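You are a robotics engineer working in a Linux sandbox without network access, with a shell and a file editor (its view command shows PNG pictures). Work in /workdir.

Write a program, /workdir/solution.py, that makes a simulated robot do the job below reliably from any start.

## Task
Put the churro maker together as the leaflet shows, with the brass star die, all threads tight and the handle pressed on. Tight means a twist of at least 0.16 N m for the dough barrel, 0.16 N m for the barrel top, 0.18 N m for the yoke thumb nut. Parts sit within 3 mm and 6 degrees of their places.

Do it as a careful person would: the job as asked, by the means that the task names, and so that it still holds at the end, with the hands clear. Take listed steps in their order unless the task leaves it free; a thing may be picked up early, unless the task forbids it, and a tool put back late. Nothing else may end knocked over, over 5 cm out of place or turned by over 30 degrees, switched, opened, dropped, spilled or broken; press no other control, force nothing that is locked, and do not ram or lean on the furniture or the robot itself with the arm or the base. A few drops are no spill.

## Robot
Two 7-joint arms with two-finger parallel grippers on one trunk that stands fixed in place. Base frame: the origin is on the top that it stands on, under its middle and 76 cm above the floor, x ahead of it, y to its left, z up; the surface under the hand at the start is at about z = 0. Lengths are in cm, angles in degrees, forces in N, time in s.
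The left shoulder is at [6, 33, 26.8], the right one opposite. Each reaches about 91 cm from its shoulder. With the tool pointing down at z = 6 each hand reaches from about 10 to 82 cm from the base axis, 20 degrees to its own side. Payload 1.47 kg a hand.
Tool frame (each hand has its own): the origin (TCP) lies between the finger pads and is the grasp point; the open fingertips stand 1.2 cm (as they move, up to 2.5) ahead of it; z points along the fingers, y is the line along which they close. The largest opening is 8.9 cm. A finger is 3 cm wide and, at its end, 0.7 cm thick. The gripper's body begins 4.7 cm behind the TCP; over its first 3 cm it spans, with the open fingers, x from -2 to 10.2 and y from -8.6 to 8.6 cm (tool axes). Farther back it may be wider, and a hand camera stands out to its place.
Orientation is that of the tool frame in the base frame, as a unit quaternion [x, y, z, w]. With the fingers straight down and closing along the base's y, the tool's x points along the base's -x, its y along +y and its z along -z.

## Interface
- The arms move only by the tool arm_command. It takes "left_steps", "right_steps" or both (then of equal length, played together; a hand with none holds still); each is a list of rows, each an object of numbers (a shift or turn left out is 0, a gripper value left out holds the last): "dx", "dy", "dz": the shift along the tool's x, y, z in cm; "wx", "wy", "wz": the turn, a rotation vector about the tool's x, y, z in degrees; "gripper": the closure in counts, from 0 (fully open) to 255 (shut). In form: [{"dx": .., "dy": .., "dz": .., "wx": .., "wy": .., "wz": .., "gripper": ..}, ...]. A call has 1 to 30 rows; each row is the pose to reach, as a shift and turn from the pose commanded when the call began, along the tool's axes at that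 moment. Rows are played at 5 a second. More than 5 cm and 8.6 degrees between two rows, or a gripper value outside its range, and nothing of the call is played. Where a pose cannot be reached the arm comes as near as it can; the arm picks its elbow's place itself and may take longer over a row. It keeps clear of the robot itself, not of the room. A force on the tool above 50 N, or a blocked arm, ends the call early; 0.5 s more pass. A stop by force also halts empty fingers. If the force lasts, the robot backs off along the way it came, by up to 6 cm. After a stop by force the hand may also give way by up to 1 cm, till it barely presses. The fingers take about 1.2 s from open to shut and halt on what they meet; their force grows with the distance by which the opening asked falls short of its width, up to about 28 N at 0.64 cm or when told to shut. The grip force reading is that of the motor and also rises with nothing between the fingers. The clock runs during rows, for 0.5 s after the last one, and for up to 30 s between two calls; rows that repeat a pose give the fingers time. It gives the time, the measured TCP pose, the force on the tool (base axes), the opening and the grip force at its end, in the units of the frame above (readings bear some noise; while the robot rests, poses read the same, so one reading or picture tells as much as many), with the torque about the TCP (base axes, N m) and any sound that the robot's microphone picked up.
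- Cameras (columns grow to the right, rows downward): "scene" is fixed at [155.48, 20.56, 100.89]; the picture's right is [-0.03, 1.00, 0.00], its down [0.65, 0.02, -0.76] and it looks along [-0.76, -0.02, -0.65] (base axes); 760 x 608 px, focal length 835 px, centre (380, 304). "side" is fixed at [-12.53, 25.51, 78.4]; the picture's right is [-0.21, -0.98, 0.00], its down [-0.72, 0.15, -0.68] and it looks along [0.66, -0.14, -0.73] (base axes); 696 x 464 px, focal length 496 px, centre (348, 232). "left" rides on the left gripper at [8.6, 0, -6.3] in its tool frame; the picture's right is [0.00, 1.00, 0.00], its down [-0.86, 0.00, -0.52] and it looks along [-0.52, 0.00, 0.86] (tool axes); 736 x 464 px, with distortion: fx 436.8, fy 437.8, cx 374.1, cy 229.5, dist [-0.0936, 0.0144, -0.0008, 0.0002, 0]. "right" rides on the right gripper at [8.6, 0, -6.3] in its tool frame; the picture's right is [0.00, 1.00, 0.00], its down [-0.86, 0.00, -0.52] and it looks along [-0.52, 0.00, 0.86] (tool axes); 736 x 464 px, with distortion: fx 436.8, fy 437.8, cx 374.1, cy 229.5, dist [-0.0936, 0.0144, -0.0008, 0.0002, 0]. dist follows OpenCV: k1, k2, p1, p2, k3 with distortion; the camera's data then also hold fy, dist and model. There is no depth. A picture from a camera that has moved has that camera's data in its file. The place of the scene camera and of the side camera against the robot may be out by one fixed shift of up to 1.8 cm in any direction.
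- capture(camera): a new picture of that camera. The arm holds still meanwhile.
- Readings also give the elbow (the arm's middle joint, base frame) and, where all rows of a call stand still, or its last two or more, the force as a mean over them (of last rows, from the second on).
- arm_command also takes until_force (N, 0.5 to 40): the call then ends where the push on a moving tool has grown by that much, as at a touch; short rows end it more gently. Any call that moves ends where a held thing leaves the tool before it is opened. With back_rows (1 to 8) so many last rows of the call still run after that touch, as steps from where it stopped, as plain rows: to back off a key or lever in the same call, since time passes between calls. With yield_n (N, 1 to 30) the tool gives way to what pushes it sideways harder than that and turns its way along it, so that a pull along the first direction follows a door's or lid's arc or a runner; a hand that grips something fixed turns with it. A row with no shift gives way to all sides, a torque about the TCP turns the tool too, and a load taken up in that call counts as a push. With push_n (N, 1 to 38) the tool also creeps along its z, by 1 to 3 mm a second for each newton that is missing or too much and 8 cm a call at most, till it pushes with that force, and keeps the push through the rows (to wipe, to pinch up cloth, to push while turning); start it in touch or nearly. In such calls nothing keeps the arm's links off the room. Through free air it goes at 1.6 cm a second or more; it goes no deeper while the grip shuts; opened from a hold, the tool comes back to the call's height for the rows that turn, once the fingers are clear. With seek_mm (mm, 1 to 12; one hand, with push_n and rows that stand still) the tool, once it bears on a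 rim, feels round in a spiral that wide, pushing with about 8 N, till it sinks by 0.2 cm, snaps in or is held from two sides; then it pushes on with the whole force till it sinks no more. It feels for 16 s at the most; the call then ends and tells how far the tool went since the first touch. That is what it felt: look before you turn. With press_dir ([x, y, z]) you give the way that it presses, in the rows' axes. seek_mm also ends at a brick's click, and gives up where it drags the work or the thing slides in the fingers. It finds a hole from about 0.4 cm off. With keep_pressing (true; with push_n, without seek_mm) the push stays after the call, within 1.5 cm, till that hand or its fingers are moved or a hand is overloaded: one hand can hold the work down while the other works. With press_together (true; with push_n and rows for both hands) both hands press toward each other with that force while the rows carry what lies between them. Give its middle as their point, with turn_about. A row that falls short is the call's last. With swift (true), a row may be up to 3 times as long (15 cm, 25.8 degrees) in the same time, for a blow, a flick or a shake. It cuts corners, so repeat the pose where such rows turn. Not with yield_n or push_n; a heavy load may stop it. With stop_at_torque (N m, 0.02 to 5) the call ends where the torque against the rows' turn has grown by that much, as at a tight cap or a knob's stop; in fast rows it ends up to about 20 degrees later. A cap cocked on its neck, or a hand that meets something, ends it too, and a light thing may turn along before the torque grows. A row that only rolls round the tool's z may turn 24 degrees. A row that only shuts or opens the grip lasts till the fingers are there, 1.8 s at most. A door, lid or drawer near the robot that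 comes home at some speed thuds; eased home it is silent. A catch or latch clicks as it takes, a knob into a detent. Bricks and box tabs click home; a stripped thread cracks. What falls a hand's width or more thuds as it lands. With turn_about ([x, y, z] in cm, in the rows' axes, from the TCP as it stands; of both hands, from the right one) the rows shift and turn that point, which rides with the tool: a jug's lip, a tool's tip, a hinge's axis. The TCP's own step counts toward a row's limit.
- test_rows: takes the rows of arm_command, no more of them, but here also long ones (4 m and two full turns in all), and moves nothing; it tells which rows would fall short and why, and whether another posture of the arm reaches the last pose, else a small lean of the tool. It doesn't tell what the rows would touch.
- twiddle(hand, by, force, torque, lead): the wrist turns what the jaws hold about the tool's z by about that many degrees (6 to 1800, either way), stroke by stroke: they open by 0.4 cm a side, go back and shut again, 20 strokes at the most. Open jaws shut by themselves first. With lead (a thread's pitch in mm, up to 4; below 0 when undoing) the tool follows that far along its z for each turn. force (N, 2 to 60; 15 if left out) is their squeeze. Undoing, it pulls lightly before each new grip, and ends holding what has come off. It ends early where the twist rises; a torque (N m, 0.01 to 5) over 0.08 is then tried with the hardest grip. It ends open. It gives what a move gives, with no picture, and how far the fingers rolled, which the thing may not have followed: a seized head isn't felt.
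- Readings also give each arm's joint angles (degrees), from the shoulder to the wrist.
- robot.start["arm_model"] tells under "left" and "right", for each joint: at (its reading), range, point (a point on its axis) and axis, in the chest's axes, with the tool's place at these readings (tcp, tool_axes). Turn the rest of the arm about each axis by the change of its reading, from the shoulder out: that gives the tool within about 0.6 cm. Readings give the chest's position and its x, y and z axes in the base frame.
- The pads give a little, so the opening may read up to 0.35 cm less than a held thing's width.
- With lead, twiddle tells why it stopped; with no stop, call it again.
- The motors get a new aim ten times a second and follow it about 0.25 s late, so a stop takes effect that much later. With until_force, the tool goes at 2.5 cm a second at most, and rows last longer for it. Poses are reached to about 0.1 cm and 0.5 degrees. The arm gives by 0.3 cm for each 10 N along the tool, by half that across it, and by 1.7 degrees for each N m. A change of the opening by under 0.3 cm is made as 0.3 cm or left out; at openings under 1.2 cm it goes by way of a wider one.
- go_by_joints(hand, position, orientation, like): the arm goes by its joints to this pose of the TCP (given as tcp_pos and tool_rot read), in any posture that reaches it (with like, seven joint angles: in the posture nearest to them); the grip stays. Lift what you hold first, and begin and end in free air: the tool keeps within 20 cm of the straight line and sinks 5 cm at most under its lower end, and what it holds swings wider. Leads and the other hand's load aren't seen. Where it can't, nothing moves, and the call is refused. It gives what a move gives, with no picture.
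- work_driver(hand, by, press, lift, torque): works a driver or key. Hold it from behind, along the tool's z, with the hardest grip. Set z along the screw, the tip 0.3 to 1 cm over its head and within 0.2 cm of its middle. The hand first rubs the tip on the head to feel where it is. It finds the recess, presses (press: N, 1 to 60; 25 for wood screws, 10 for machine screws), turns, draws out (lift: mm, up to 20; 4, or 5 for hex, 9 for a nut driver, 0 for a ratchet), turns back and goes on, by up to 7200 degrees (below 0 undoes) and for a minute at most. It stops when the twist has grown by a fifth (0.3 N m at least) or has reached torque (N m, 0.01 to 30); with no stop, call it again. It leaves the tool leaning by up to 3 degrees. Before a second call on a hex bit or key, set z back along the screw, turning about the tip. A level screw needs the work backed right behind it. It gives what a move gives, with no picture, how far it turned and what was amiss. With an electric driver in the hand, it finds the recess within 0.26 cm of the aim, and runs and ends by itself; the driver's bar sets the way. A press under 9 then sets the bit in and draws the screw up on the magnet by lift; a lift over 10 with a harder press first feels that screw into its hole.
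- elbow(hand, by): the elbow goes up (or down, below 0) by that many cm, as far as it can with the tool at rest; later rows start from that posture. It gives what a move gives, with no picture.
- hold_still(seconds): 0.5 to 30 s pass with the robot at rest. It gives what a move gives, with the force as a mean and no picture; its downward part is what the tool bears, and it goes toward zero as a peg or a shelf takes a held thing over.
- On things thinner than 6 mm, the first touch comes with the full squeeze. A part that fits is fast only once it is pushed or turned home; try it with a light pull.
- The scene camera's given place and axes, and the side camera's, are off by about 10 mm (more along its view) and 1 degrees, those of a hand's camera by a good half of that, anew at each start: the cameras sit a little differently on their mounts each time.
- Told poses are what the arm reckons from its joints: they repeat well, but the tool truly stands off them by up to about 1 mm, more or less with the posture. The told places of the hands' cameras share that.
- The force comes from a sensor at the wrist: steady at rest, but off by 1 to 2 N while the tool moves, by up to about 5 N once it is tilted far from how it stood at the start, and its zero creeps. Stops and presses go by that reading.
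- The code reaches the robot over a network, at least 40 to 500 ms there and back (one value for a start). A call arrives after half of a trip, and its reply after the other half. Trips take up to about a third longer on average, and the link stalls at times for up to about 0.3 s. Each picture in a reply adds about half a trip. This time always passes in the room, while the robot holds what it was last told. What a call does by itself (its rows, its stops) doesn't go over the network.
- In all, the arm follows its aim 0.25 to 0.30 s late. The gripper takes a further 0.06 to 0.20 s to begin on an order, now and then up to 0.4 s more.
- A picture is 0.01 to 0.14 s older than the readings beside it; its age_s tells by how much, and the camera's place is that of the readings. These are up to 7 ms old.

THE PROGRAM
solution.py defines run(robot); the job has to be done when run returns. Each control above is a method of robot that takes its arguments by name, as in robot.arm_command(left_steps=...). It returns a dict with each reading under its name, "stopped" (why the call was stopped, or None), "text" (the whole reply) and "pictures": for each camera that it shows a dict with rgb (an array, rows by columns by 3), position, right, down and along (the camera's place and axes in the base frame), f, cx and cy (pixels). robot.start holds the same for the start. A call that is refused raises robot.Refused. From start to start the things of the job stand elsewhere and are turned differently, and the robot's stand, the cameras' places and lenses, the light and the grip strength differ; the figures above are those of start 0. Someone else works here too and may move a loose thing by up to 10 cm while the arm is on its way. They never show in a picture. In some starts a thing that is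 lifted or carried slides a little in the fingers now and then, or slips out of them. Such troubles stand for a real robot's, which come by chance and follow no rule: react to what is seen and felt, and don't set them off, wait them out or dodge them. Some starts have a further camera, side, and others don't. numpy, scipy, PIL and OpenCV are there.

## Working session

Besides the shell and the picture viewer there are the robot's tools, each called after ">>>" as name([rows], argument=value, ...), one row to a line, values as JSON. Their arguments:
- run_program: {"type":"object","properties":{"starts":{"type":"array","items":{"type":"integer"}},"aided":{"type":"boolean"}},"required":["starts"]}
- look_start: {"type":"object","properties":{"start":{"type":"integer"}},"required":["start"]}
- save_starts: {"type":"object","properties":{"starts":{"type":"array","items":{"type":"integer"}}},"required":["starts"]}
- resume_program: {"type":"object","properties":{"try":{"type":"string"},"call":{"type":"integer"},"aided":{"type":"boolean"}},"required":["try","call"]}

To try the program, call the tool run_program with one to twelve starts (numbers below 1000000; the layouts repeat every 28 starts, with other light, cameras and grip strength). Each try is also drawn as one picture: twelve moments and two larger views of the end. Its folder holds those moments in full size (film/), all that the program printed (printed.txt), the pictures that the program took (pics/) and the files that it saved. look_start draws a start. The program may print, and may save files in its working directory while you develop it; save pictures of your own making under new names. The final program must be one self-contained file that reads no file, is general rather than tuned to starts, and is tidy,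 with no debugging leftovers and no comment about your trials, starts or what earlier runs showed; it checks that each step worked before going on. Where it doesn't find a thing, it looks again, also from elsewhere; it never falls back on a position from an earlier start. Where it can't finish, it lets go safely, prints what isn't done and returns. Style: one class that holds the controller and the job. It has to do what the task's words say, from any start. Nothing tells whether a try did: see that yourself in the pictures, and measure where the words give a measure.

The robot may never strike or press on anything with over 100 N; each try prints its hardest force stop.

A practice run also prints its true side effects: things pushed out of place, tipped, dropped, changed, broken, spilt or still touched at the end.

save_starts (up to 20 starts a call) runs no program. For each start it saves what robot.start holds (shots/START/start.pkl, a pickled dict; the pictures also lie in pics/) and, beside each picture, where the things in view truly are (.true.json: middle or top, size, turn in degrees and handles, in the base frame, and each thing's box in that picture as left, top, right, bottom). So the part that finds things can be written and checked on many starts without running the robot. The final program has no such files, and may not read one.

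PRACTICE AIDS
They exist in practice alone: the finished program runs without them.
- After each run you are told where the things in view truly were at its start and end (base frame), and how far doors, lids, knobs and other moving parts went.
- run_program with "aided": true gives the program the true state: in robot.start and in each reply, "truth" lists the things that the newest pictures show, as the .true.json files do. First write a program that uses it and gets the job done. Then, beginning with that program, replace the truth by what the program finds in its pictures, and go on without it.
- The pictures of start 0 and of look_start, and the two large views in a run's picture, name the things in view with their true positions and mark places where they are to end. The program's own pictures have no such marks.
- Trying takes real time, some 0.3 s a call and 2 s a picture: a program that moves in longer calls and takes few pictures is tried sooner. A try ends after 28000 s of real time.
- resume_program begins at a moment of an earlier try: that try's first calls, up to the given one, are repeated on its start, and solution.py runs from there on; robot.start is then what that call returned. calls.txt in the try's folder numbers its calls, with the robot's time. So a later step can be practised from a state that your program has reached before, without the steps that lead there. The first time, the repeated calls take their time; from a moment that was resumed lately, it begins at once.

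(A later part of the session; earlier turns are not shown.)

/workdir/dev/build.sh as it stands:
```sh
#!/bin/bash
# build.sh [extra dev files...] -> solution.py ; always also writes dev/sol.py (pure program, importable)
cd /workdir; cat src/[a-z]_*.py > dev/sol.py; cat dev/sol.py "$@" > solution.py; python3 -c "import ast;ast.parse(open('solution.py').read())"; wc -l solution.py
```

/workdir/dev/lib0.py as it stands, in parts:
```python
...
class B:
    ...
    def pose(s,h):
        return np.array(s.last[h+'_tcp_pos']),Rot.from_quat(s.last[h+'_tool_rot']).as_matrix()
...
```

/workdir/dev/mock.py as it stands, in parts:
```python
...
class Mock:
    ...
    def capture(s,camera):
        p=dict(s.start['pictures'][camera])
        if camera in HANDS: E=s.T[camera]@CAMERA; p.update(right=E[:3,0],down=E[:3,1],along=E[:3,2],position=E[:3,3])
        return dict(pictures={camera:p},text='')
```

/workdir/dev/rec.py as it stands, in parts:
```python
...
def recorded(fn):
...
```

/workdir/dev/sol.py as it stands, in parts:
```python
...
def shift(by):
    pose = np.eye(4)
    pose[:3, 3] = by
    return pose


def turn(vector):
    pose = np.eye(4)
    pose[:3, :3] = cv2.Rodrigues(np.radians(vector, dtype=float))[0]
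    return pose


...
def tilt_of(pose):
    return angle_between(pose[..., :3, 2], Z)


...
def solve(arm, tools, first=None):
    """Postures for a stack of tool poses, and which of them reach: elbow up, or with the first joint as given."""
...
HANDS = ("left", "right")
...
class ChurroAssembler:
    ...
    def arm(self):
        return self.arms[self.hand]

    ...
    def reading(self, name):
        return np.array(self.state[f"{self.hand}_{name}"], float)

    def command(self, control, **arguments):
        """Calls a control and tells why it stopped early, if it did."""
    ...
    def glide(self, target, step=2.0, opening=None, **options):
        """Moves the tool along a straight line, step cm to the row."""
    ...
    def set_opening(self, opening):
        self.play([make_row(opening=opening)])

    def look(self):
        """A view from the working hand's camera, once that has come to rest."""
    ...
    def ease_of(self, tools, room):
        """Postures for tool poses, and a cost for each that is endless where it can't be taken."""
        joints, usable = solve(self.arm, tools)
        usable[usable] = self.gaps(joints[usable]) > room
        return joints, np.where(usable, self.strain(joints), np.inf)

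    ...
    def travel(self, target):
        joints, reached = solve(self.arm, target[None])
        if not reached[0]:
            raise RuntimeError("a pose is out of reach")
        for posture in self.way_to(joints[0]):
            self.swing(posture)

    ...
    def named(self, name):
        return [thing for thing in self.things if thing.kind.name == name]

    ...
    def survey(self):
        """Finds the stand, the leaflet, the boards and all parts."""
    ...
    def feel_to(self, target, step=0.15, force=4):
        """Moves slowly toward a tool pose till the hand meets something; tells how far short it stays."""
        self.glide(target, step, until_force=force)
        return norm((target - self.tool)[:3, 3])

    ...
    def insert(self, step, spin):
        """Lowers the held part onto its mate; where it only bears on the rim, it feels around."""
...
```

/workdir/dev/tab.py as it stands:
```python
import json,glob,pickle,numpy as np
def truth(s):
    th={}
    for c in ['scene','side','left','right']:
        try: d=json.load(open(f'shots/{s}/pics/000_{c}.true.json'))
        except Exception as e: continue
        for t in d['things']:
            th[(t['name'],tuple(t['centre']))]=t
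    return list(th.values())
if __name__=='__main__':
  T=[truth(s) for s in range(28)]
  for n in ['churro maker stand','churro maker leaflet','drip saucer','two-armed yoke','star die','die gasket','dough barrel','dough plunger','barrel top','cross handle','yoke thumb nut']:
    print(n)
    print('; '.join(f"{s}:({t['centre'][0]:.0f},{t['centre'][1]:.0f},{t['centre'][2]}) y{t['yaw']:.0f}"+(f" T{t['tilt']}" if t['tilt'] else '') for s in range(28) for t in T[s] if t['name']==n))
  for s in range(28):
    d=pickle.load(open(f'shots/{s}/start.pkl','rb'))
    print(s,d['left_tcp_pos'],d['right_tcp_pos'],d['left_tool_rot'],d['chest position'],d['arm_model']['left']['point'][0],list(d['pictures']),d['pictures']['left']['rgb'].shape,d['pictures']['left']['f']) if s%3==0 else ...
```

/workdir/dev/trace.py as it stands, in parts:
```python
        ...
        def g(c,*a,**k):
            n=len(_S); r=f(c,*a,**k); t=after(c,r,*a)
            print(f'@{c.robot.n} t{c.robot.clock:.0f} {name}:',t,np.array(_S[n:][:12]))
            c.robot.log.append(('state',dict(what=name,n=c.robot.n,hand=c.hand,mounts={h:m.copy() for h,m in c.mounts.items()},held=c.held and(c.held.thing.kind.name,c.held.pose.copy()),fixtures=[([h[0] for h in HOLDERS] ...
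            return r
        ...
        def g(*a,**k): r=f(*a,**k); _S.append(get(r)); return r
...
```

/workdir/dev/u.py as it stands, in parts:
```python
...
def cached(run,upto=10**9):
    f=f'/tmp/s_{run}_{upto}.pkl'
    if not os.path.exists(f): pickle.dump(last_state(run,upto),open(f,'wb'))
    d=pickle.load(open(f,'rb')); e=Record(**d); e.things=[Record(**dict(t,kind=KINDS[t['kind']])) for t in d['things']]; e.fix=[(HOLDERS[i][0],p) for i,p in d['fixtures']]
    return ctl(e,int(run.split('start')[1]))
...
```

View /workdir/v/a.png

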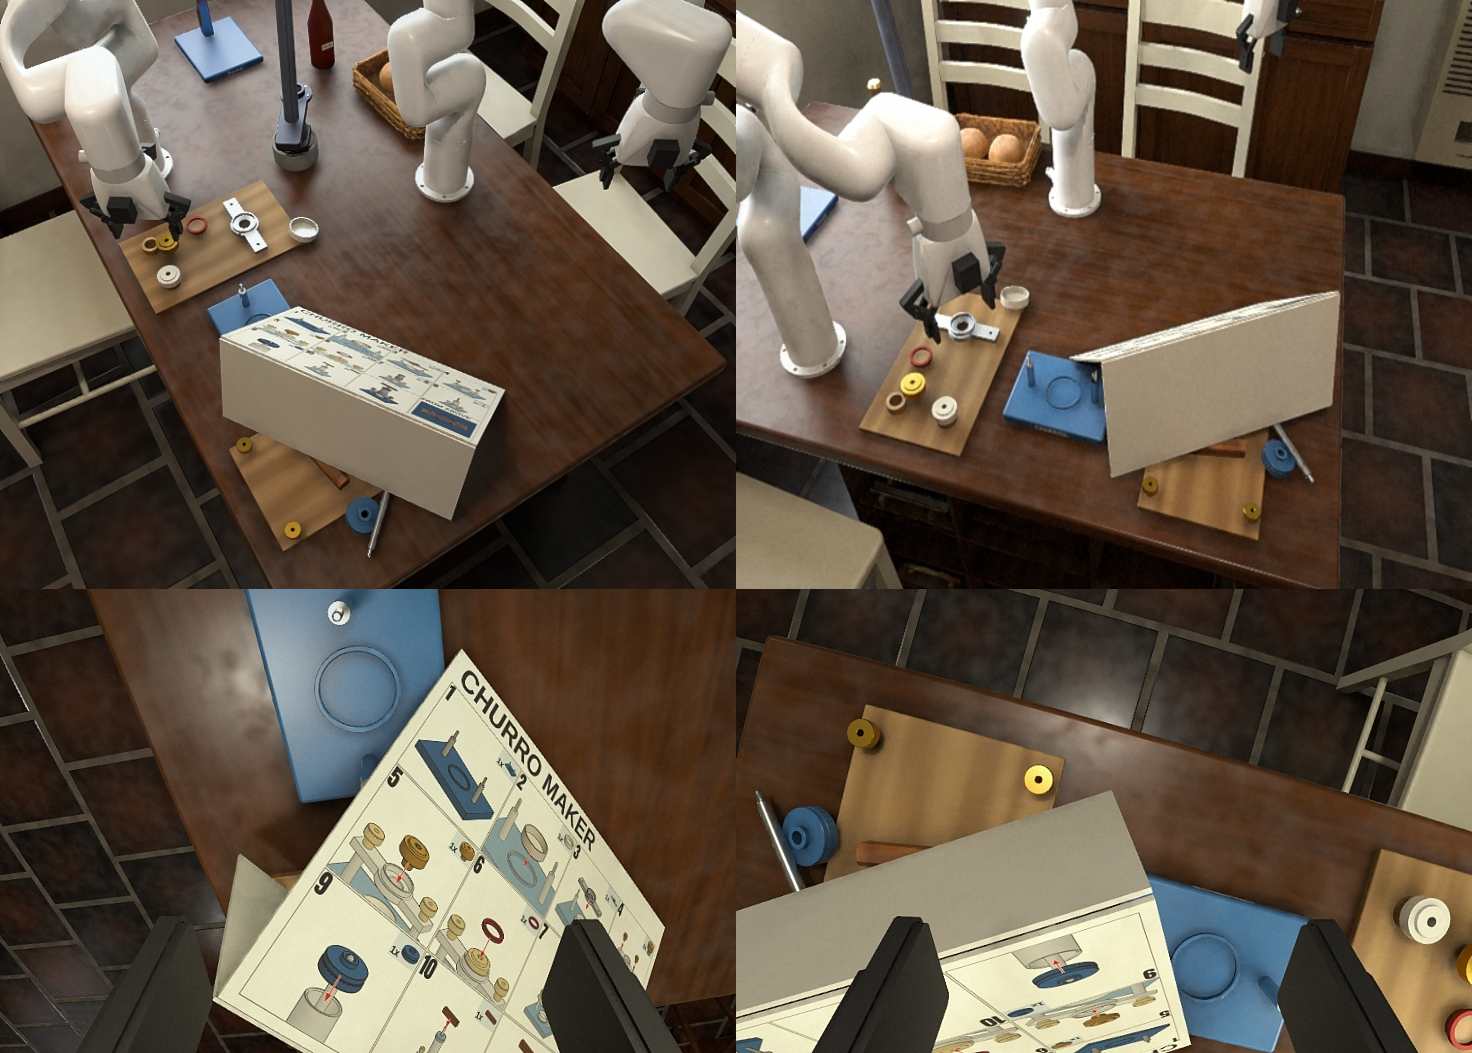

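```bash
cd /workdir && cat > dev/x_leaf.py <<'EOF'

def run(robot):
    c=ChurroAssembler(robot)
    try: c.survey()
    except LookupError as e: print(e)
    L=c.named('leaflet')[0]; print(L.pose)
    def tr():
        robot.capture(camera='scene'); print([(t['name'][-7:],t['centre'],t['yaw'],t['tilt']) for n in ('churro maker leaflet','dough barrel') for t in robot.truth.get(n,[])])
    G=np.array([L.pose@turn(-120*X)@turn(a*Z)@shift(0.5*Z) for a in (0,180)])
    j,cost=c.ease_of(G@shift(-7*Z),0.5); print(cost,j); g=G[cost.argmin()]
    c.set_opening(8.9); c.travel(g@shift(-7*Z)); c.look(); tr()
    c.feel_to(g,0.35); c.look(); tr(); c.set_opening(0); c.look(); tr()
    c.glide(shift(3*Z)@c.tool,0.5); tr(); c.glide(shift(8*Z)@c.tool,1); tr(); c.command('hold_still',seconds=10); print(c.reading('contact_force'),c.reading('torque'),c.reading('opening')); tr()
run=recorded(run)
EOF
dev/build.sh dev/rec.py dev/x_leaf.py
```

```text
1897 solution.py
```

>>> run_program(starts=[355], aided=true)

```text
start 355: the program ran to its end; ended at 37 s after 19 calls; force stops 0; side effects: none; picture: runs/031_start355/film.png
truly, at the start (base frame, cm): churro maker stand middle [46.3, -1.0, 4.4], turned 35.0 degrees; drip saucer middle [22.4, 4.2, 1.6], turned -98.0 degrees; two-armed yoke middle [21.7, -8.0, 1.8], turned 35.0 degrees; star die middle [28.4, -22.3, 2.5], turned 110.0 degrees; die gasket middle [22.5, -17.8, 1.9], turned 35.0 degrees; dough plunger middle [79.4, 23.2, 2.3], turned 80.0 degrees; yoke thumb nut middle [69.7, -0.3, 2.0], turned -36.0 degrees; yoke thumb nut middle [83.3, 9.5, 2.0], turned 166.0 degrees; barrel top middle [79.9, 20.4, 1.8], turned 4.0 degrees; cross handle middle [71.3, 13.1, 2.0], turned 46.0 degrees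; churro maker leaflet middle [58.3, 20.4, 9.0], turned 68.0 degrees; plain die middle [36.4, -20.2, 2.6], turned 35.0 degrees; churro die board middle [26.0, -14.1, 1.2], turned 35.0 degrees; churro barrel board middle [68.5, 15.9, 0.7], turned 35.0 degrees
truly, at the end (base frame, cm): churro maker stand middle [46.3, -1.0, 4.4], turned 35.0 degrees; drip saucer middle [22.4, 4.2, 1.6], turned -98.0 degrees; two-armed yoke middle [21.7, -8.0, 1.8], turned 35.0 degrees; star die middle [28.4, -22.3, 2.5], turned 110.0 degrees; die gasket middle [22.5, -17.8, 1.9], turned 35.0 degrees; dough plunger middle [79.4, 23.2, 2.3], turned 80.0 degrees; yoke thumb nut middle [69.7, -0.3, 2.0], turned -36.0 degrees; yoke thumb nut middle [83.3, 9.5, 2.0], turned 166.0 degrees; dough barrel middle [64.3, 18.9, 3.6], turned -86.0 degrees; barrel top middle [79.9, 20.4, 1.8], turned 4.0 degrees; cross handle middle [71.3, 13.1, 2.0], turned 46.0 degrees; churro maker leaflet middle [58.3, 20.4, 9.0], turned 68.0 degrees; churro barrel board middle [68.5, 15.9, 0.7], turned 35.0 degrees; plain die middle [36.4, -20.2, 2.6], turned 35.0 degrees
RuntimeError: a pose is out of reach
END sim 37 real 43 cpu 7 calls 19
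```

```bash
cd /workdir && sed -n '/lies over/,$p' runs/031_start355/log.txt | grep -v capture | cut -c1-200
```

```text
the leaflet lies over the stand
[[ 0.37 -0.68 -0.63 67.94]
 [ 0.93  0.27  0.26 16.62]
 [-0.   -0.68  0.73 20.93]
 [ 0.    0.    0.    1.  ]]
[inf inf] [[ 14.6  112.    -0.07  28.     2.18 172.    86.57]
 [ 14.54 112.    -0.02  28.     2.55 172.   -92.98]]
  #19 arm l t37 p[60.88,-0.98,32.01] q[30,12,0,97,6,43,-13] F[-0.1,0.2,0.1] Tz0.0 w8.88/0.1 
Traceback (most recent call last):
  File "solution.py", line 1878, in run
    try: fn(r)
         ~~^^^
  File "solution.py", line 1894, in run
    c.set_opening(8.9); c.travel(g@shift(-7*Z)); c.look(); tr()
                        ~~~~~~~~^^^^^^^^^^^^^^^
  File "solution.py", line 1092, in travel
    raise RuntimeError("a pose is out of reach")
RuntimeError: a pose is out of reach
END sim 37 real 43 cpu 7 calls 19
```

```bash
cd /workdir && cat > /tmp/t1.py <<'EOF'
import sys; sys.path.insert(0,'/workdir/dev')
from u import *
c=cached('029_start329',633); c.things=[]
P=shift([67.94,16.62,20.93])@turn(68.3*Z)@turn(-43*X)
for h in HANDS:
  for x in (0,-5,-10,-18):
    for off in (0,6,12,17):
        G=np.array([P@shift(x*X)@turn((-120-off)*X)@shift(d*Z) for d in (0.5,-2,-4,-7)])
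        j,ok=solve(c.arms[h],G); print(h,x,off,round(180-tilt_of(G[0])),ok*1,j[:,3].round())
print(c.arm.limits)
EOF
python3 /tmp/t1.py
```

```text
left 0 0 17 [0 0 0 0] [28. 28. 28. 28.]
left 0 6 11 [1 0 0 0] [40. 28. 28. 28.]
left 0 12 5 [1 1 1 1] [60. 54. 48. 29.]
left 0 17 0 [1 1 1 1] [71. 67. 64. 57.]
left -5 0 17 [0 0 0 0] [28. 28. 28. 28.]
left -5 6 11 [1 0 0 0] [44. 28. 28. 28.]
left -5 12 5 [1 1 1 1] [62. 56. 50. 36.]
left -5 17 0 [1 1 1 1] [72. 69. 65. 59.]
left -10 0 17 [0 0 0 0] [28. 28. 28. 28.]
left -10 6 11 [1 0 0 0] [44. 28. 28. 28.]
left -10 12 5 [1 1 1 1] [62. 56. 50. 36.]
left -10 17 0 [1 1 1 1] [73. 69. 66. 59.]
left -18 0 17 [0 0 0 0] [28. 28. 28. 28.]
left -18 6 11 [1 0 0 0] [36. 28. 28. 28.]
left -18 12 5 [1 1 1 0] [58. 52. 45. 28.]
left -18 17 0 [1 1 1 1] [69. 65. 62. 55.]
right 0 0 17 [0 0 0 0] [52. 40. 33. 34.]
right 0 6 11 [0 0 0 0] [28. 28. 28. 28.]
right 0 12 5 [0 0 0 0] [28. 28. 28. 28.]
right 0 17 0 [0 0 0 0] [28. 28. 28. 28.]
right -5 0 17 [0 0 0 0] [28. 31. 44. 58.]
right -5 6 11 [0 0 0 0] [28. 28. 28. 28.]
right -5 12 5 [0 0 0 0] [28. 28. 28. 28.]
right -5 17 0 [0 0 0 0] [28. 28. 28. 28.]
right -10 0 17 [0 0 0 0] [28. 28. 28. 28.]
right -10 6 11 [0 0 0 0] [28. 28. 28. 28.]
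right -10 12 5 [0 0 0 0] [28. 28. 28. 28.]
right -10 17 0 [0 0 0 0] [28. 38. 28. 28.]
right -18 0 17 [1 0 0 0] [40. 28. 28. 28.]
right -18 6 11 [1 1 1 0] [54. 45. 34. 28.]
right -18 12 5 [1 1 1 1] [63. 58. 53. 42.]
right -18 17 0 [1 1 1 1] [70. 66. 62. 55.]
[[-175. -116. -175.   -3. -175.  -95. -175.]
 [ 175.  118.  175.  181.  175.  178.  175.]]
```

```bash
cd /workdir && sed -i 's/turn(-120\*X)/turn(-130*X)/; s/shift(-7\*Z)/shift(-4*Z)/g; s/shift(0.5\*Z)/shift(1.5*Z)/' dev/x_leaf.py && sed -i 's/c.ease_of(G@shift(-4\*Z),0.5)/c.ease_of(G@shift(-4*Z),-1)/' dev/x_leaf.py && dev/build.sh dev/rec.py dev/x_leaf.py
```

```text
1897 solution.py
```

>>> run_program(starts=[355], aided=true)

```text
start 355: the program ran to its end; ended at 37 s after 19 calls; force stops 0; side effects: none; picture: runs/032_start355/film.png
truly, at the start (base frame, cm): churro maker stand middle [46.3, -1.0, 4.4], turned 35.0 degrees; drip saucer middle [22.4, 4.2, 1.6], turned -98.0 degrees; two-armed yoke middle [21.7, -8.0, 1.8], turned 35.0 degrees; star die middle [28.4, -22.3, 2.5], turned 110.0 degrees; die gasket middle [22.5, -17.8, 1.9], turned 35.0 degrees; dough plunger middle [79.4, 23.2, 2.3], turned 80.0 degrees; yoke thumb nut middle [69.7, -0.3, 2.0], turned -36.0 degrees; yoke thumb nut middle [83.3, 9.5, 2.0], turned 166.0 degrees; barrel top middle [79.9, 20.4, 1.8], turned 4.0 degrees; cross handle middle [71.3, 13.1, 2.0], turned 46.0 degrees; churro maker leaflet middle [58.3, 20.4, 9.0], turned 68.0 degrees; plain die middle [36.4, -20.2, 2.6], turned 35.0 degrees; churro die board middle [26.0, -14.1, 1.2], turned 35.0 degrees; churro barrel board middle [68.5, 15.9, 0.7], turned 35.0 degrees
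truly, at the end (base frame, cm): churro maker stand middle [46.3, -1.0, 4.4], turned 35.0 degrees; drip saucer middle [22.4, 4.2, 1.6], turned -98.0 degrees; two-armed yoke middle [21.7, -8.0, 1.8], turned 35.0 degrees; star die middle [28.4, -22.3, 2.5], turned 110.0 degrees; die gasket middle [22.5, -17.8, 1.9], turned 35.0 degrees; dough plunger middle [79.4, 23.2, 2.3], turned 80.0 degrees; yoke thumb nut middle [69.7, -0.3, 2.0], turned -36.0 degrees; yoke thumb nut middle [83.3, 9.5, 2.0], turned 166.0 degrees; dough barrel middle [64.3, 18.9, 3.6], turned -86.0 degrees; barrel top middle [79.9, 20.4, 1.8], turned 4.0 degrees; cross handle middle [71.3, 13.1, 2.0], turned 46.0 degrees; churro maker leaflet middle [58.3, 20.4, 9.0], turned 68.0 degrees; churro barrel board middle [68.5, 15.9, 0.7], turned 35.0 degrees; plain die middle [36.4, -20.2, 2.6], turned 35.0 degrees
RuntimeError: a pose is out of reach
END sim 36 real 41 cpu 7 calls 19
```

```bash
cd /workdir && sed -n '/lies over/,$p' runs/032_start355/log.txt | grep -v capture | cut -c1-200
```

```text
the leaflet lies over the stand
[[ 0.36 -0.68 -0.64 71.03]
 [ 0.93  0.26  0.24 16.88]
 [ 0.   -0.68  0.73 20.91]
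 [ 0.    0.    0.    1.  ]]
[inf inf] [[ 14.28  73.59  -0.16  28.    -0.72 114.87  83.16]
 [ 14.28  73.6   -0.16  28.    -0.72 114.98 -96.85]]
  #19 arm l t36 p[60.87,-0.94,32.0] q[30,12,0,97,6,43,-13] F[-0.1,0.3,0.0] Tz0.0 w8.88/0.1 
Traceback (most recent call last):
  File "solution.py", line 1878, in run
    try: fn(r)
         ~~^^^
  File "solution.py", line 1894, in run
    c.set_opening(8.9); c.travel(g@shift(-4*Z)); c.look(); tr()
                        ~~~~~~~~^^^^^^^^^^^^^^^
  File "solution.py", line 1092, in travel
    raise RuntimeError("a pose is out of reach")
RuntimeError: a pose is out of reach
END sim 36 real 41 cpu 7 calls 19
```

```bash
cd /workdir && sed -i 's/print(L.pose)/print(L.pose); L.pose=shift([67.6,16.6,21.9])@turn(68*Z)@turn(-46*X)/' dev/x_leaf.py && dev/build.sh dev/rec.py dev/x_leaf.py
```

```text
1897 solution.py
```

>>> run_program(starts=[355], aided=true)

```text
start 355: the program ran to its end; ended at 67 s after 34 calls; force stops 0; side effects: none; picture: runs/033_start355/film.png
truly, at the start (base frame, cm): churro maker stand middle [46.3, -1.0, 4.4], turned 35.0 degrees; drip saucer middle [22.4, 4.2, 1.6], turned -98.0 degrees; two-armed yoke middle [21.7, -8.0, 1.8], turned 35.0 degrees; star die middle [28.4, -22.3, 2.5], turned 110.0 degrees; die gasket middle [22.5, -17.8, 1.9], turned 35.0 degrees; dough plunger middle [79.4, 23.2, 2.3], turned 80.0 degrees; yoke thumb nut middle [69.7, -0.3, 2.0], turned -36.0 degrees; yoke thumb nut middle [83.3, 9.5, 2.0], turned 166.0 degrees; barrel top middle [79.9, 20.4, 1.8], turned 4.0 degrees; cross handle middle [71.3, 13.1, 2.0], turned 46.0 degrees; churro maker leaflet middle [58.3, 20.4, 9.0], turned 68.0 degrees; plain die middle [36.4, -20.2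, 2.6], turned 35.0 degrees; churro die board middle [26.0, -14.1, 1.2], turned 35.0 degrees; churro barrel board middle [68.5, 15.9, 0.7], turned 35.0 degrees
truly, at the end (base frame, cm): churro maker stand middle [46.3, -1.0, 4.4], turned 35.0 degrees; drip saucer middle [22.4, 4.2, 1.6], turned -98.0 degrees; two-armed yoke middle [21.7, -8.0, 1.8], turned 35.0 degrees; star die middle [28.4, -22.3, 2.5], turned 110.0 degrees; die gasket middle [22.5, -17.8, 1.9], turned 35.0 degrees; dough plunger middle [79.7, 23.9, 1.7], turned 90.0 degrees; yoke thumb nut middle [69.7, -0.3, 2.0], turned -36.0 degrees; yoke thumb nut middle [83.3, 9.5, 2.0], turned 166.0 degrees; dough barrel middle [64.3, 18.9, 3.6], turned -86.0 degrees; barrel top middle [79.9, 20.3, 1.6], turned 4.0 degrees; cross handle middle [71.5, 12.9, 2.0], turned 45.0 degrees; churro maker leaflet middle [58.2, 20.6, 8.9], turned 68.0 degrees; churro barrel board middle [68.5, 15.9, 0.7], turned 35.0 degrees
[('leaflet', [58.2, 20.6, 8.9], 68.0, 105), (' barrel', [64.3, 18.9, 3.6], -86.0, 94)]
END sim 66 real 85 cpu 7 calls 34
```

```bash
cd /workdir && sed -n '/lies over/,$p' runs/033_start355/log.txt | grep -v capture | cut -c1-200
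```

```text
the leaflet lies over the stand
[[ 0.36 -0.68 -0.64 71.05]
 [ 0.93  0.26  0.24 16.78]
 [ 0.   -0.68  0.73 20.91]
 [ 0.    0.    0.    1.  ]]
[0.16 0.16] [[ 15.12  40.91  -0.04  55.3   -0.45  87.77  83.14]
 [ 15.12  40.95  -0.04  55.23  -0.45  87.8  -96.87]]
  #19 arm l t38 p[60.87,-0.93,32.0] q[30,12,1,97,6,44,-13] F[-0.2,0.1,0.1] Tz0.01 w8.88/0.1 
  #20 go_ l t41 p[67.77,16.53,24.37] q[16,41,-1,55,0,88,83] F[-0.3,0.1,-0.2] Tz-0.01 w8.88/0.1 
[('leaflet', [58.3, 20.4, 9.0], 68.0, 106), (' barrel', [64.3, 18.9, 3.6], -86.0, 94)]
  #23 arm l t46 p[67.47,16.72,20.47] q[16,39,-1,64,0,80,83] F[-0.1,-0.1,0.3] Tz0.0 w8.88/0.0 
[('leaflet', [58.3, 20.4, 9.0], 68.0, 106), (' barrel', [64.3, 18.9, 3.6], -86.0, 94)]
  #26 arm l t49 p[67.5,16.72,20.73] q[16,40,-1,64,0,81,82] F[0.3,1.2,3.6] Tz-0.39 w4.2/26.6 
[('leaflet', [59.1, 20.3, 8.9], 67.0, 105), (' barrel', [64.3, 18.9, 3.6], -86.0, 94)]
  #29 arm l t52 p[67.5,16.67,22.38] q[16,40,-1,60,0,84,82] F[0.7,0.4,-0.3] Tz-0.07 w2.35/15.0 stopped in row 5 (left hand): th
[('leaflet', [58.6, 20.4, 8.9], 68.0, 105), (' barrel', [64.3, 18.9, 3.6], -86.0, 94)]
  #31 arm l t54 p[67.48,16.71,25.47] q[16,41,-2,54,0,90,82] F[-0.4,0.3,-0.2] Tz0.0 w0.0/22.9 stopped in row 4 (left hand): th
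[('leaflet', [58.2, 20.6, 8.9], 68.0, 105), (' barrel', [64.3, 18.9, 3.6], -86.0, 94)]
  #33 hol r t66 p[20.95,-58.99,39.98] q[-56,-32,-3,118,-2,94,-138] F[0.1,0.3,-0.3] Tz-0.01 w8.88/0.1 
[-0.1  0.2 -0.1] [-0.03 -0.01 -0.01] 0.0
[('leaflet', [58.2, 20.6, 8.9], 68.0, 105), (' barrel', [64.3, 18.9, 3.6], -86.0, 94)]
END sim 66 real 85 cpu 7 calls 34
```

```bash
cd /workdir; cat src/a_geometry.py src/e_find.py
```

```text
"""Puts the churro maker together as its leaflet shows.

Every thing is modelled as a few tubes and boxes. The same models serve to find the things in the
pictures, to plan grasps and ways that keep clear, and to check each step.
Lengths are in cm and angles in degrees; poses are 4 x 4 matrices in the base frame.
"""
from contextlib import suppress
from copy import copy
from functools import lru_cache
from itertools import product
from types import SimpleNamespace as Record

import cv2
import numpy as np
from numpy.lib.stride_tricks import sliding_window_view
from scipy.optimize import least_squares
from scipy.spatial import ConvexHull
from scipy.spatial.transform import Rotation

X, Y, Z = np.eye(3)
FLAT = X + Y
BLUE, RED, BRASS, WHITE, STEEL, ORANGE, WOOD, DARK = range(8)


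# ---------------------------------------------------------------- poses and solids

def norm(v):
    return np.linalg.norm(v, axis=-1)


def unit(v):
    return v / (norm(v)[..., None] + 1e-12)


def ramp(value, zero, one):
    return np.clip((value - zero) / (one - zero), 0, 1)


def shift(by):
    pose = np.eye(4)
    pose[:3, 3] = by
    return pose


def turn(vector):
    pose = np.eye(4)
    pose[:3, :3] = cv2.Rodrigues(np.radians(vector, dtype=float))[0]
    return pose


def turn_of(pose):
    return Rotation.from_matrix(pose[..., :3, :3]).as_rotvec(degrees=True)


def inverse(pose):
    return np.linalg.inv(pose)


def apply(pose, points):
    """Carries points by one pose, or by each of a stack of poses."""
    if pose.ndim == 2:
        return points @ pose[:3, :3].T + pose[:3, 3]
    return points @ pose[:, :3, :3].transpose(0, 2, 1) + pose[:, None, :3, 3]


def angle_between(a, b):
    return np.degrees(np.arccos(np.clip((unit(a) * unit(b)).sum(-1), -1, 1)))


def heading(v):
    return np.degrees(np.arctan2(v[..., 1], v[..., 0]))


def wrap(angle, period=360):
    return (angle + period / 2) % period - period / 2


def tilt_of(pose):
    return angle_between(pose[..., :3, 2], Z)


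def turned(pose, vector, point):
    """The pose turned about a point, both given in the base frame."""
    return shift(point) @ turn(vector) @ shift(-point) @ pose


def levelled(pose, point=0 * Z):
    """The pose set upright about one of its own points."""
    return turned(pose, unit(np.cross(pose[:3, 2], Z)) * tilt_of(pose), apply(pose, point))


def disc(middle, radius, step):
    """A grid of points on the table around middle."""
    ticks = np.arange(-(radius // step), radius // step + 1) * step
    offsets = np.array(list(product(ticks, ticks, [0])))
    return middle * FLAT + offsets[norm(offsets) <= radius]


def tube(inner, outer, bottom, top, colour, x=0.0):
    return x, inner, outer, bottom, top, colour


def box(x, y, z, colour):
    return x[0], y[0], z[0], x[1], y[1], z[1], colour


def distance(solid, points):
    """Signed distance from a solid to points given in its own frame."""
    near = np.full(points.shape[:-1], np.inf)
    for x, inner, outer, bottom, top, _ in solid.tubes:
        radius = np.hypot(points[..., 0] - x, points[..., 1])
        across = np.maximum(radius - outer, inner - radius) if inner else radius - outer
        along = np.maximum(points[..., 2] - top, bottom - points[..., 2])
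        outside = np.hypot(np.maximum(across, 0), np.maximum(along, 0))
        near = np.minimum(near, outside + np.minimum(np.maximum(across, along), 0))
    for corners in solid.boxes:
        beyond = np.maximum(corners[:3] - points, points - corners[3:6])
        near = np.minimum(near, norm(np.maximum(beyond, 0)) + np.minimum(beyond.max(-1), 0))
    return near


def cast(solid, eye, rays, skin=0.0):
    """How far each unit ray goes till it meets the solid, shrunk by skin, and the colour there."""
    rays = np.where(abs(rays) < 1e-9, 1e-9, rays)
    hits = []
    if len(solid.tubes):
        x, inner, outer, bottom, top, _ = solid.tubes.T[:, :, None]
        low, high = (bottom + skin - eye[2]) / rays[:, 2], (top - skin - eye[2]) / rays[:, 2]
        flat = rays[:, 0] ** 2 + rays[:, 1] ** 2
        nearest = -((eye[0] - x) * rays[:, 0] + eye[1] * rays[:, 1]) / flat
        miss = (eye[0] - x) ** 2 + eye[1] ** 2 - flat * nearest ** 2
        wall = np.sqrt(np.maximum((outer - skin) ** 2 - miss, 0) / flat)
        bore = np.sqrt(np.maximum((inner + skin * (inner > 0)) ** 2 - miss, 0) / flat)
        enter = np.maximum(np.minimum(low, high), nearest - wall)
        enter = np.where(abs(enter - nearest) < bore, nearest + bore, enter)
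        leave = np.minimum(np.maximum(low, high), nearest + wall)
        hits.append(np.where((enter < leave) & (enter > 0), enter, np.inf))
    if len(solid.boxes):
        low = (solid.boxes[:, :3, None] + skin - eye[:, None]) / rays.T
        high = (solid.boxes[:, 3:6, None] - skin - eye[:, None]) / rays.T
        enter, leave = np.minimum(low, high).max(1), np.maximum(low, high).min(1)
        hits.append(np.where((enter < leave) & (enter > 0), enter, np.inf))
    hits = np.vstack(hits)
    return hits.min(0), solid.colours[hits.argmin(0)]


def bare_solid(tubes=(), boxes=()):
    tubes, boxes = np.array(tubes, float).reshape(-1, 6), np.array(boxes, float).reshape(-1, 7)
    return Record(tubes=tubes, boxes=boxes, colours=np.r_[tubes[:, 5], boxes[:, 6]].astype(int),
                  centre=np.zeros(3), radius=np.inf)


def make_solid(tubes=(), boxes=(), step=0.3, nudges=()):
    """A solid with points along its edges and round walls; nudges are moves that most of its edges hide."""
    def line(a, b):
        count = max(int(norm(b - a) / step), 1)
        share = (np.arange(count)[:, None] + 0.5) / count
        return np.c_[a + share * (b - a), np.tile(unit(b - a), (count, 1))]

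    solid = bare_solid(tubes, boxes)
    edges, walls = [], []
    for x, inner, outer, bottom, top, _ in solid.tubes:
        for radius, z in product([r for r in (inner, outer) if r], (bottom, top)):
            a = np.linspace(0, 2 * np.pi, max(int(2 * np.pi * radius / step), 10), endpoint=False)
            edges.append(np.c_[x + radius * np.cos(a), radius * np.sin(a), z + 0 * a,
                               -np.sin(a), np.cos(a), 0 * a])
        walls += [(x, outer, z) for z in np.arange(bottom + step / 2, top - step / 3, step)]
    for corners in solid.boxes:
        for a, axis in product(product(*corners[:6].reshape(2, 3).T), range(3)):
            if a[axis] == corners[axis]:
                edges.append(line(np.array(a), np.where(np.arange(3) == axis, corners[3:6], a)))
    edges = np.unique(np.vstack(edges).round(4), axis=0)
    solid.cloud = edges[:, :3]
    # A true edge has material in one or in three of the four quarters around it.
    up = np.where(abs(edges[:, 5:]) > 0.9, X, Z)
    side = np.cross(edges[:, 3:], up)
    filled = sum(distance(solid, edges[:, :3] + 0.02 * (i * up + j * side)) < 0
                 for i, j in product((-1, 1), repeat=2))
    solid.edges = edges[filled % 2 == 1]
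    solid.walls = np.array(walls).reshape(-1, 3)
    solid.centre = (solid.cloud.min(0) + solid.cloud.max(0)).round(1) / 2
    solid.radius = norm(solid.cloud - solid.centre).max()
    solid.height = solid.cloud[:, 2].max()
    solid.filling = filling_of(solid, max(0.7, 2 * step))
    solid.nudges = nudges
    return solid


def filling_of(solid, step):
    """Points all through a solid, at most step apart."""
    def ticks(low, high):
        return np.linspace(low, high, int(np.ceil((high - low) / step)) + 1)

    points = [point for corners in solid.boxes for point in product(*map(ticks, corners[:3], corners[3:6]))]
    for x, inner, outer, bottom, top, _ in solid.tubes:
        for radius, z in product(np.arange(outer, inner, -step), ticks(bottom, top)):
            angles = ticks(0, 2 * np.pi * radius)[1:] / radius
            points += [(x + radius * np.cos(a), radius * np.sin(a), z) for a in angles]
    return np.array(points)


def clearance(centres, radii, obstacles):
    """The least gap, up to 5 cm, between each set of balls (N x M x 3) and the (solid, pose) pairs."""
    gaps = np.full(centres.shape[:2], 5.0)
    radii = np.broadcast_to(radii, gaps.shape)
    for solid, pose in obstacles:
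        offset = centres - apply(pose, solid.centre)
        near = np.einsum("nmk,nmk->nm", offset, offset) < (solid.radius + radii + 5) ** 2
        if near.any():
            gap = distance(solid, apply(inverse(pose), centres[near])) - radii[near]
            gaps[near] = np.minimum(gaps[near], gap)
    return gaps.min(1)


def likely_places(kind, views, middle, span):
    """Where, within span of middle, the views best show a patch of the kind's colour and size."""
    step = kind.size / 4
    ticks = np.arange(-span - 2 * kind.size, span + 2 * kind.size, step)
    grid = np.stack(np.meshgrid(middle[0] + ticks, middle[1] + ticks, kind.floors[0]), -1)[:, :, 0]
    grid[..., 2] += np.mean([apply(rest_pose(kind.solid, rest, 0 * Z), kind.spot)[2] for rest in kind.usual])
    total, seen = np.zeros(grid.shape[:2], np.float32), np.full(grid.shape[:2], 1.0, np.float32)
    for view in views:
        shown = sees(view, grid.reshape(-1, 3)).reshape(seen.shape)
        total += shown * cv2.remap(view.colours[kind.colour], project(view, grid).astype(np.float32), None,
                                   cv2.INTER_LINEAR)
        seen += shown
    patch = cv2.GaussianBlur(total / seen, (0, 0), 2.6) - 0.9 * cv2.GaussianBlur(total / seen, (0, 0), 6)
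    peaks = (patch == cv2.dilate(patch, np.ones((7, 7)))) & (patch > 3) & (norm((grid - middle)[..., :2]) < span)
    return grid[peaks][np.argsort(-patch[peaks])]


def rest_pose(solid, rest, ground):
    """The pose, turned by rest, in which the solid lies on the point ground with its centre above it."""
    centre = apply(rest, solid.centre)
    return shift(ground - [centre[0], centre[1], apply(rest, solid.cloud)[:, 2].min()]) @ rest


def best_views(views, point, radius, count, screens=()):
    """The views that show the surroundings of a point whole, large and from above."""
    around = point + radius * np.array([0 * X, X, -X, Y, -Y])
    worth = []
    for view in views:
        sight = eye_of(view)[:3, 3] - point
        shown = sees(view, around).mean() ** 2 * sees(view, around[:1] + Z, screens)[0]
        worth.append(shown * (1 + unit(sight)[2]) * view.focal[0] / norm(sight))
    return [views[i] for i in np.argsort(worth)[::-1][:count] if worth[i] > 0.3 * max(worth)]


def fit_at(kind, views, place, turns, blur):
    """The pose, from among the turns, that best explains the views around a place."""
    solid, guesses, fits = kind.solid, [], []
    for view, rest in product(views[:2 if len(turns) < 45 else 1], turns):
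        pose = rest_pose(solid, rest, kind.floors[0] * Z)
        pose = shift((place - apply(pose, kind.spot)) * FLAT) @ pose
        guesses.append(scan(solid, pose, view, 2 + 0.8 * kind.size) + (view,))
    for view in views:
        view.maps.clear()    # they take much memory
    guesses.sort(key=lambda guess: -guess[0])
    tilts = [tuple(guess[1][2, :3].round(2)) for guess in guesses]
    for i, (_, pose, view) in enumerate(guesses):
        if i < 3 or tilts[i] not in tilts[:i]:
            pose = refine(solid, pose, [view], kind.slack, (5, 3))
            sight = eye_of(view)[:3, 3] - apply(pose, solid.centre)
            lowest = apply(pose, solid.cloud)[:, 2].min()
            pose = max((shift(sight / sight[2] * (floor - lowest)) @ pose for floor in kind.floors),
                       key=lambda slid: score(solid, slid, views, blur=2.5))
            fits.append(refine(solid, pose, views, kind.slack, (8, 5, 3)))
    return max(fits, key=lambda fit: merit(solid, fit, views, blur=1.5 * blur))


def overlaps(solid, pose, others):
    return clearance(apply(pose, solid.filling)[None], 0.0, others)[0] < -0.6


def fallen(solid, pose, others):
    """The pose in which a solid that sinks straight down first meets something."""
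    poses = np.array([shift(-depth * Z) @ pose for depth in np.arange(0, 50, 0.15)])
    return poses[np.argmax(clearance(apply(poses, solid.filling), 0.0, others) < -0.02)]


def search(kind, views, middle, span, screens=(), turns=None, tries=20, wanted=1, blur=1.0):
    """Poses in which the views may show a thing of this kind, with their scores, the best first."""
    solid, found = kind.solid, []
    for place in likely_places(kind, views, middle, span):
        taken = [(solid, pose) for sureness, pose in found if sureness > SURE]
        if len(taken) >= wanted or not tries:
            break
        chosen = best_views(views, place, solid.radius, 4, screens)
        if not chosen or clearance(place[None, None], 0.0, taken)[0] < 0.3 * kind.size:
            continue
        tries -= 1
        pose = fit_at(kind, chosen, place, turns or kind.usual, blur)
        centre = apply(pose, solid.centre)
        chosen = best_views(views, centre, solid.radius, 6)
        pose = refine(solid, pose, chosen, kind.slack, (5, 3, 2, 2), screens)
        sureness = score(solid, pose, chosen, screens, blur) * (0.5 if overlaps(solid, pose, screens) else 1)
        apart = [norm(apply(other, solid.centre) - centre) > kind.size for _, other in found]
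        if all(far or sureness > fit[0] for far, fit in zip(apart, found)):
            found = [fit for far, fit in zip(apart, found) if far] + [(sureness, pose)]
    return sorted(found, key=lambda fit: -fit[0])


def best_fit(solid, guesses, views, screens=(), favour=1.05):
    """The score and pose of the best fit from (pose, slack) guesses; the first one is favoured."""
    guesses = guesses + [(guesses[0][0] @ nudge, guesses[0][1]) for nudge in solid.nudges]
    poses = [refine(solid, pose, views, slack, (10, 6, 4, 3, 2, 2), screens) for pose, slack in guesses]
    best = max(poses, key=lambda pose: merit(solid, pose, views, screens, 1.5, 0.05) * favour ** (pose is poses[0]))
    return score(solid, best, views, screens, 1.5, 0.05), best


def fit_mount(mount, views, poses, screens):
    """Sets a camera's mount so that the stand's poses, each from one view alone, become one."""
    points = STAND.cloud[::20]
    poses = [pose @ turn(180 * (pose[:, 0] @ poses[0][:, 0] < 0) * Z) for pose in poses]
    seen = np.array([project(view, apply(pose, points)) for view, pose in zip(views, poses)])

    def placed(values):
        mount[:] = shift(values[:3]) @ turn(values[3:6])
        return shift([*values[6:8], 0]) @ turn(values[8] * Z)

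    def misses(values):
        places = apply(placed(values), points)
        return np.r_[2 * values[:6], np.ravel([project(view, places) for view in views] - seen)]

    first = np.r_[np.zeros(6), poses[0][:2, 3], heading(poses[0][:, 0])]
    pose = placed(least_squares(misses, first, loss="soft_l1").x)
    return refine(STAND, pose, views, LEVEL, screens=screens, mount=mount)
```

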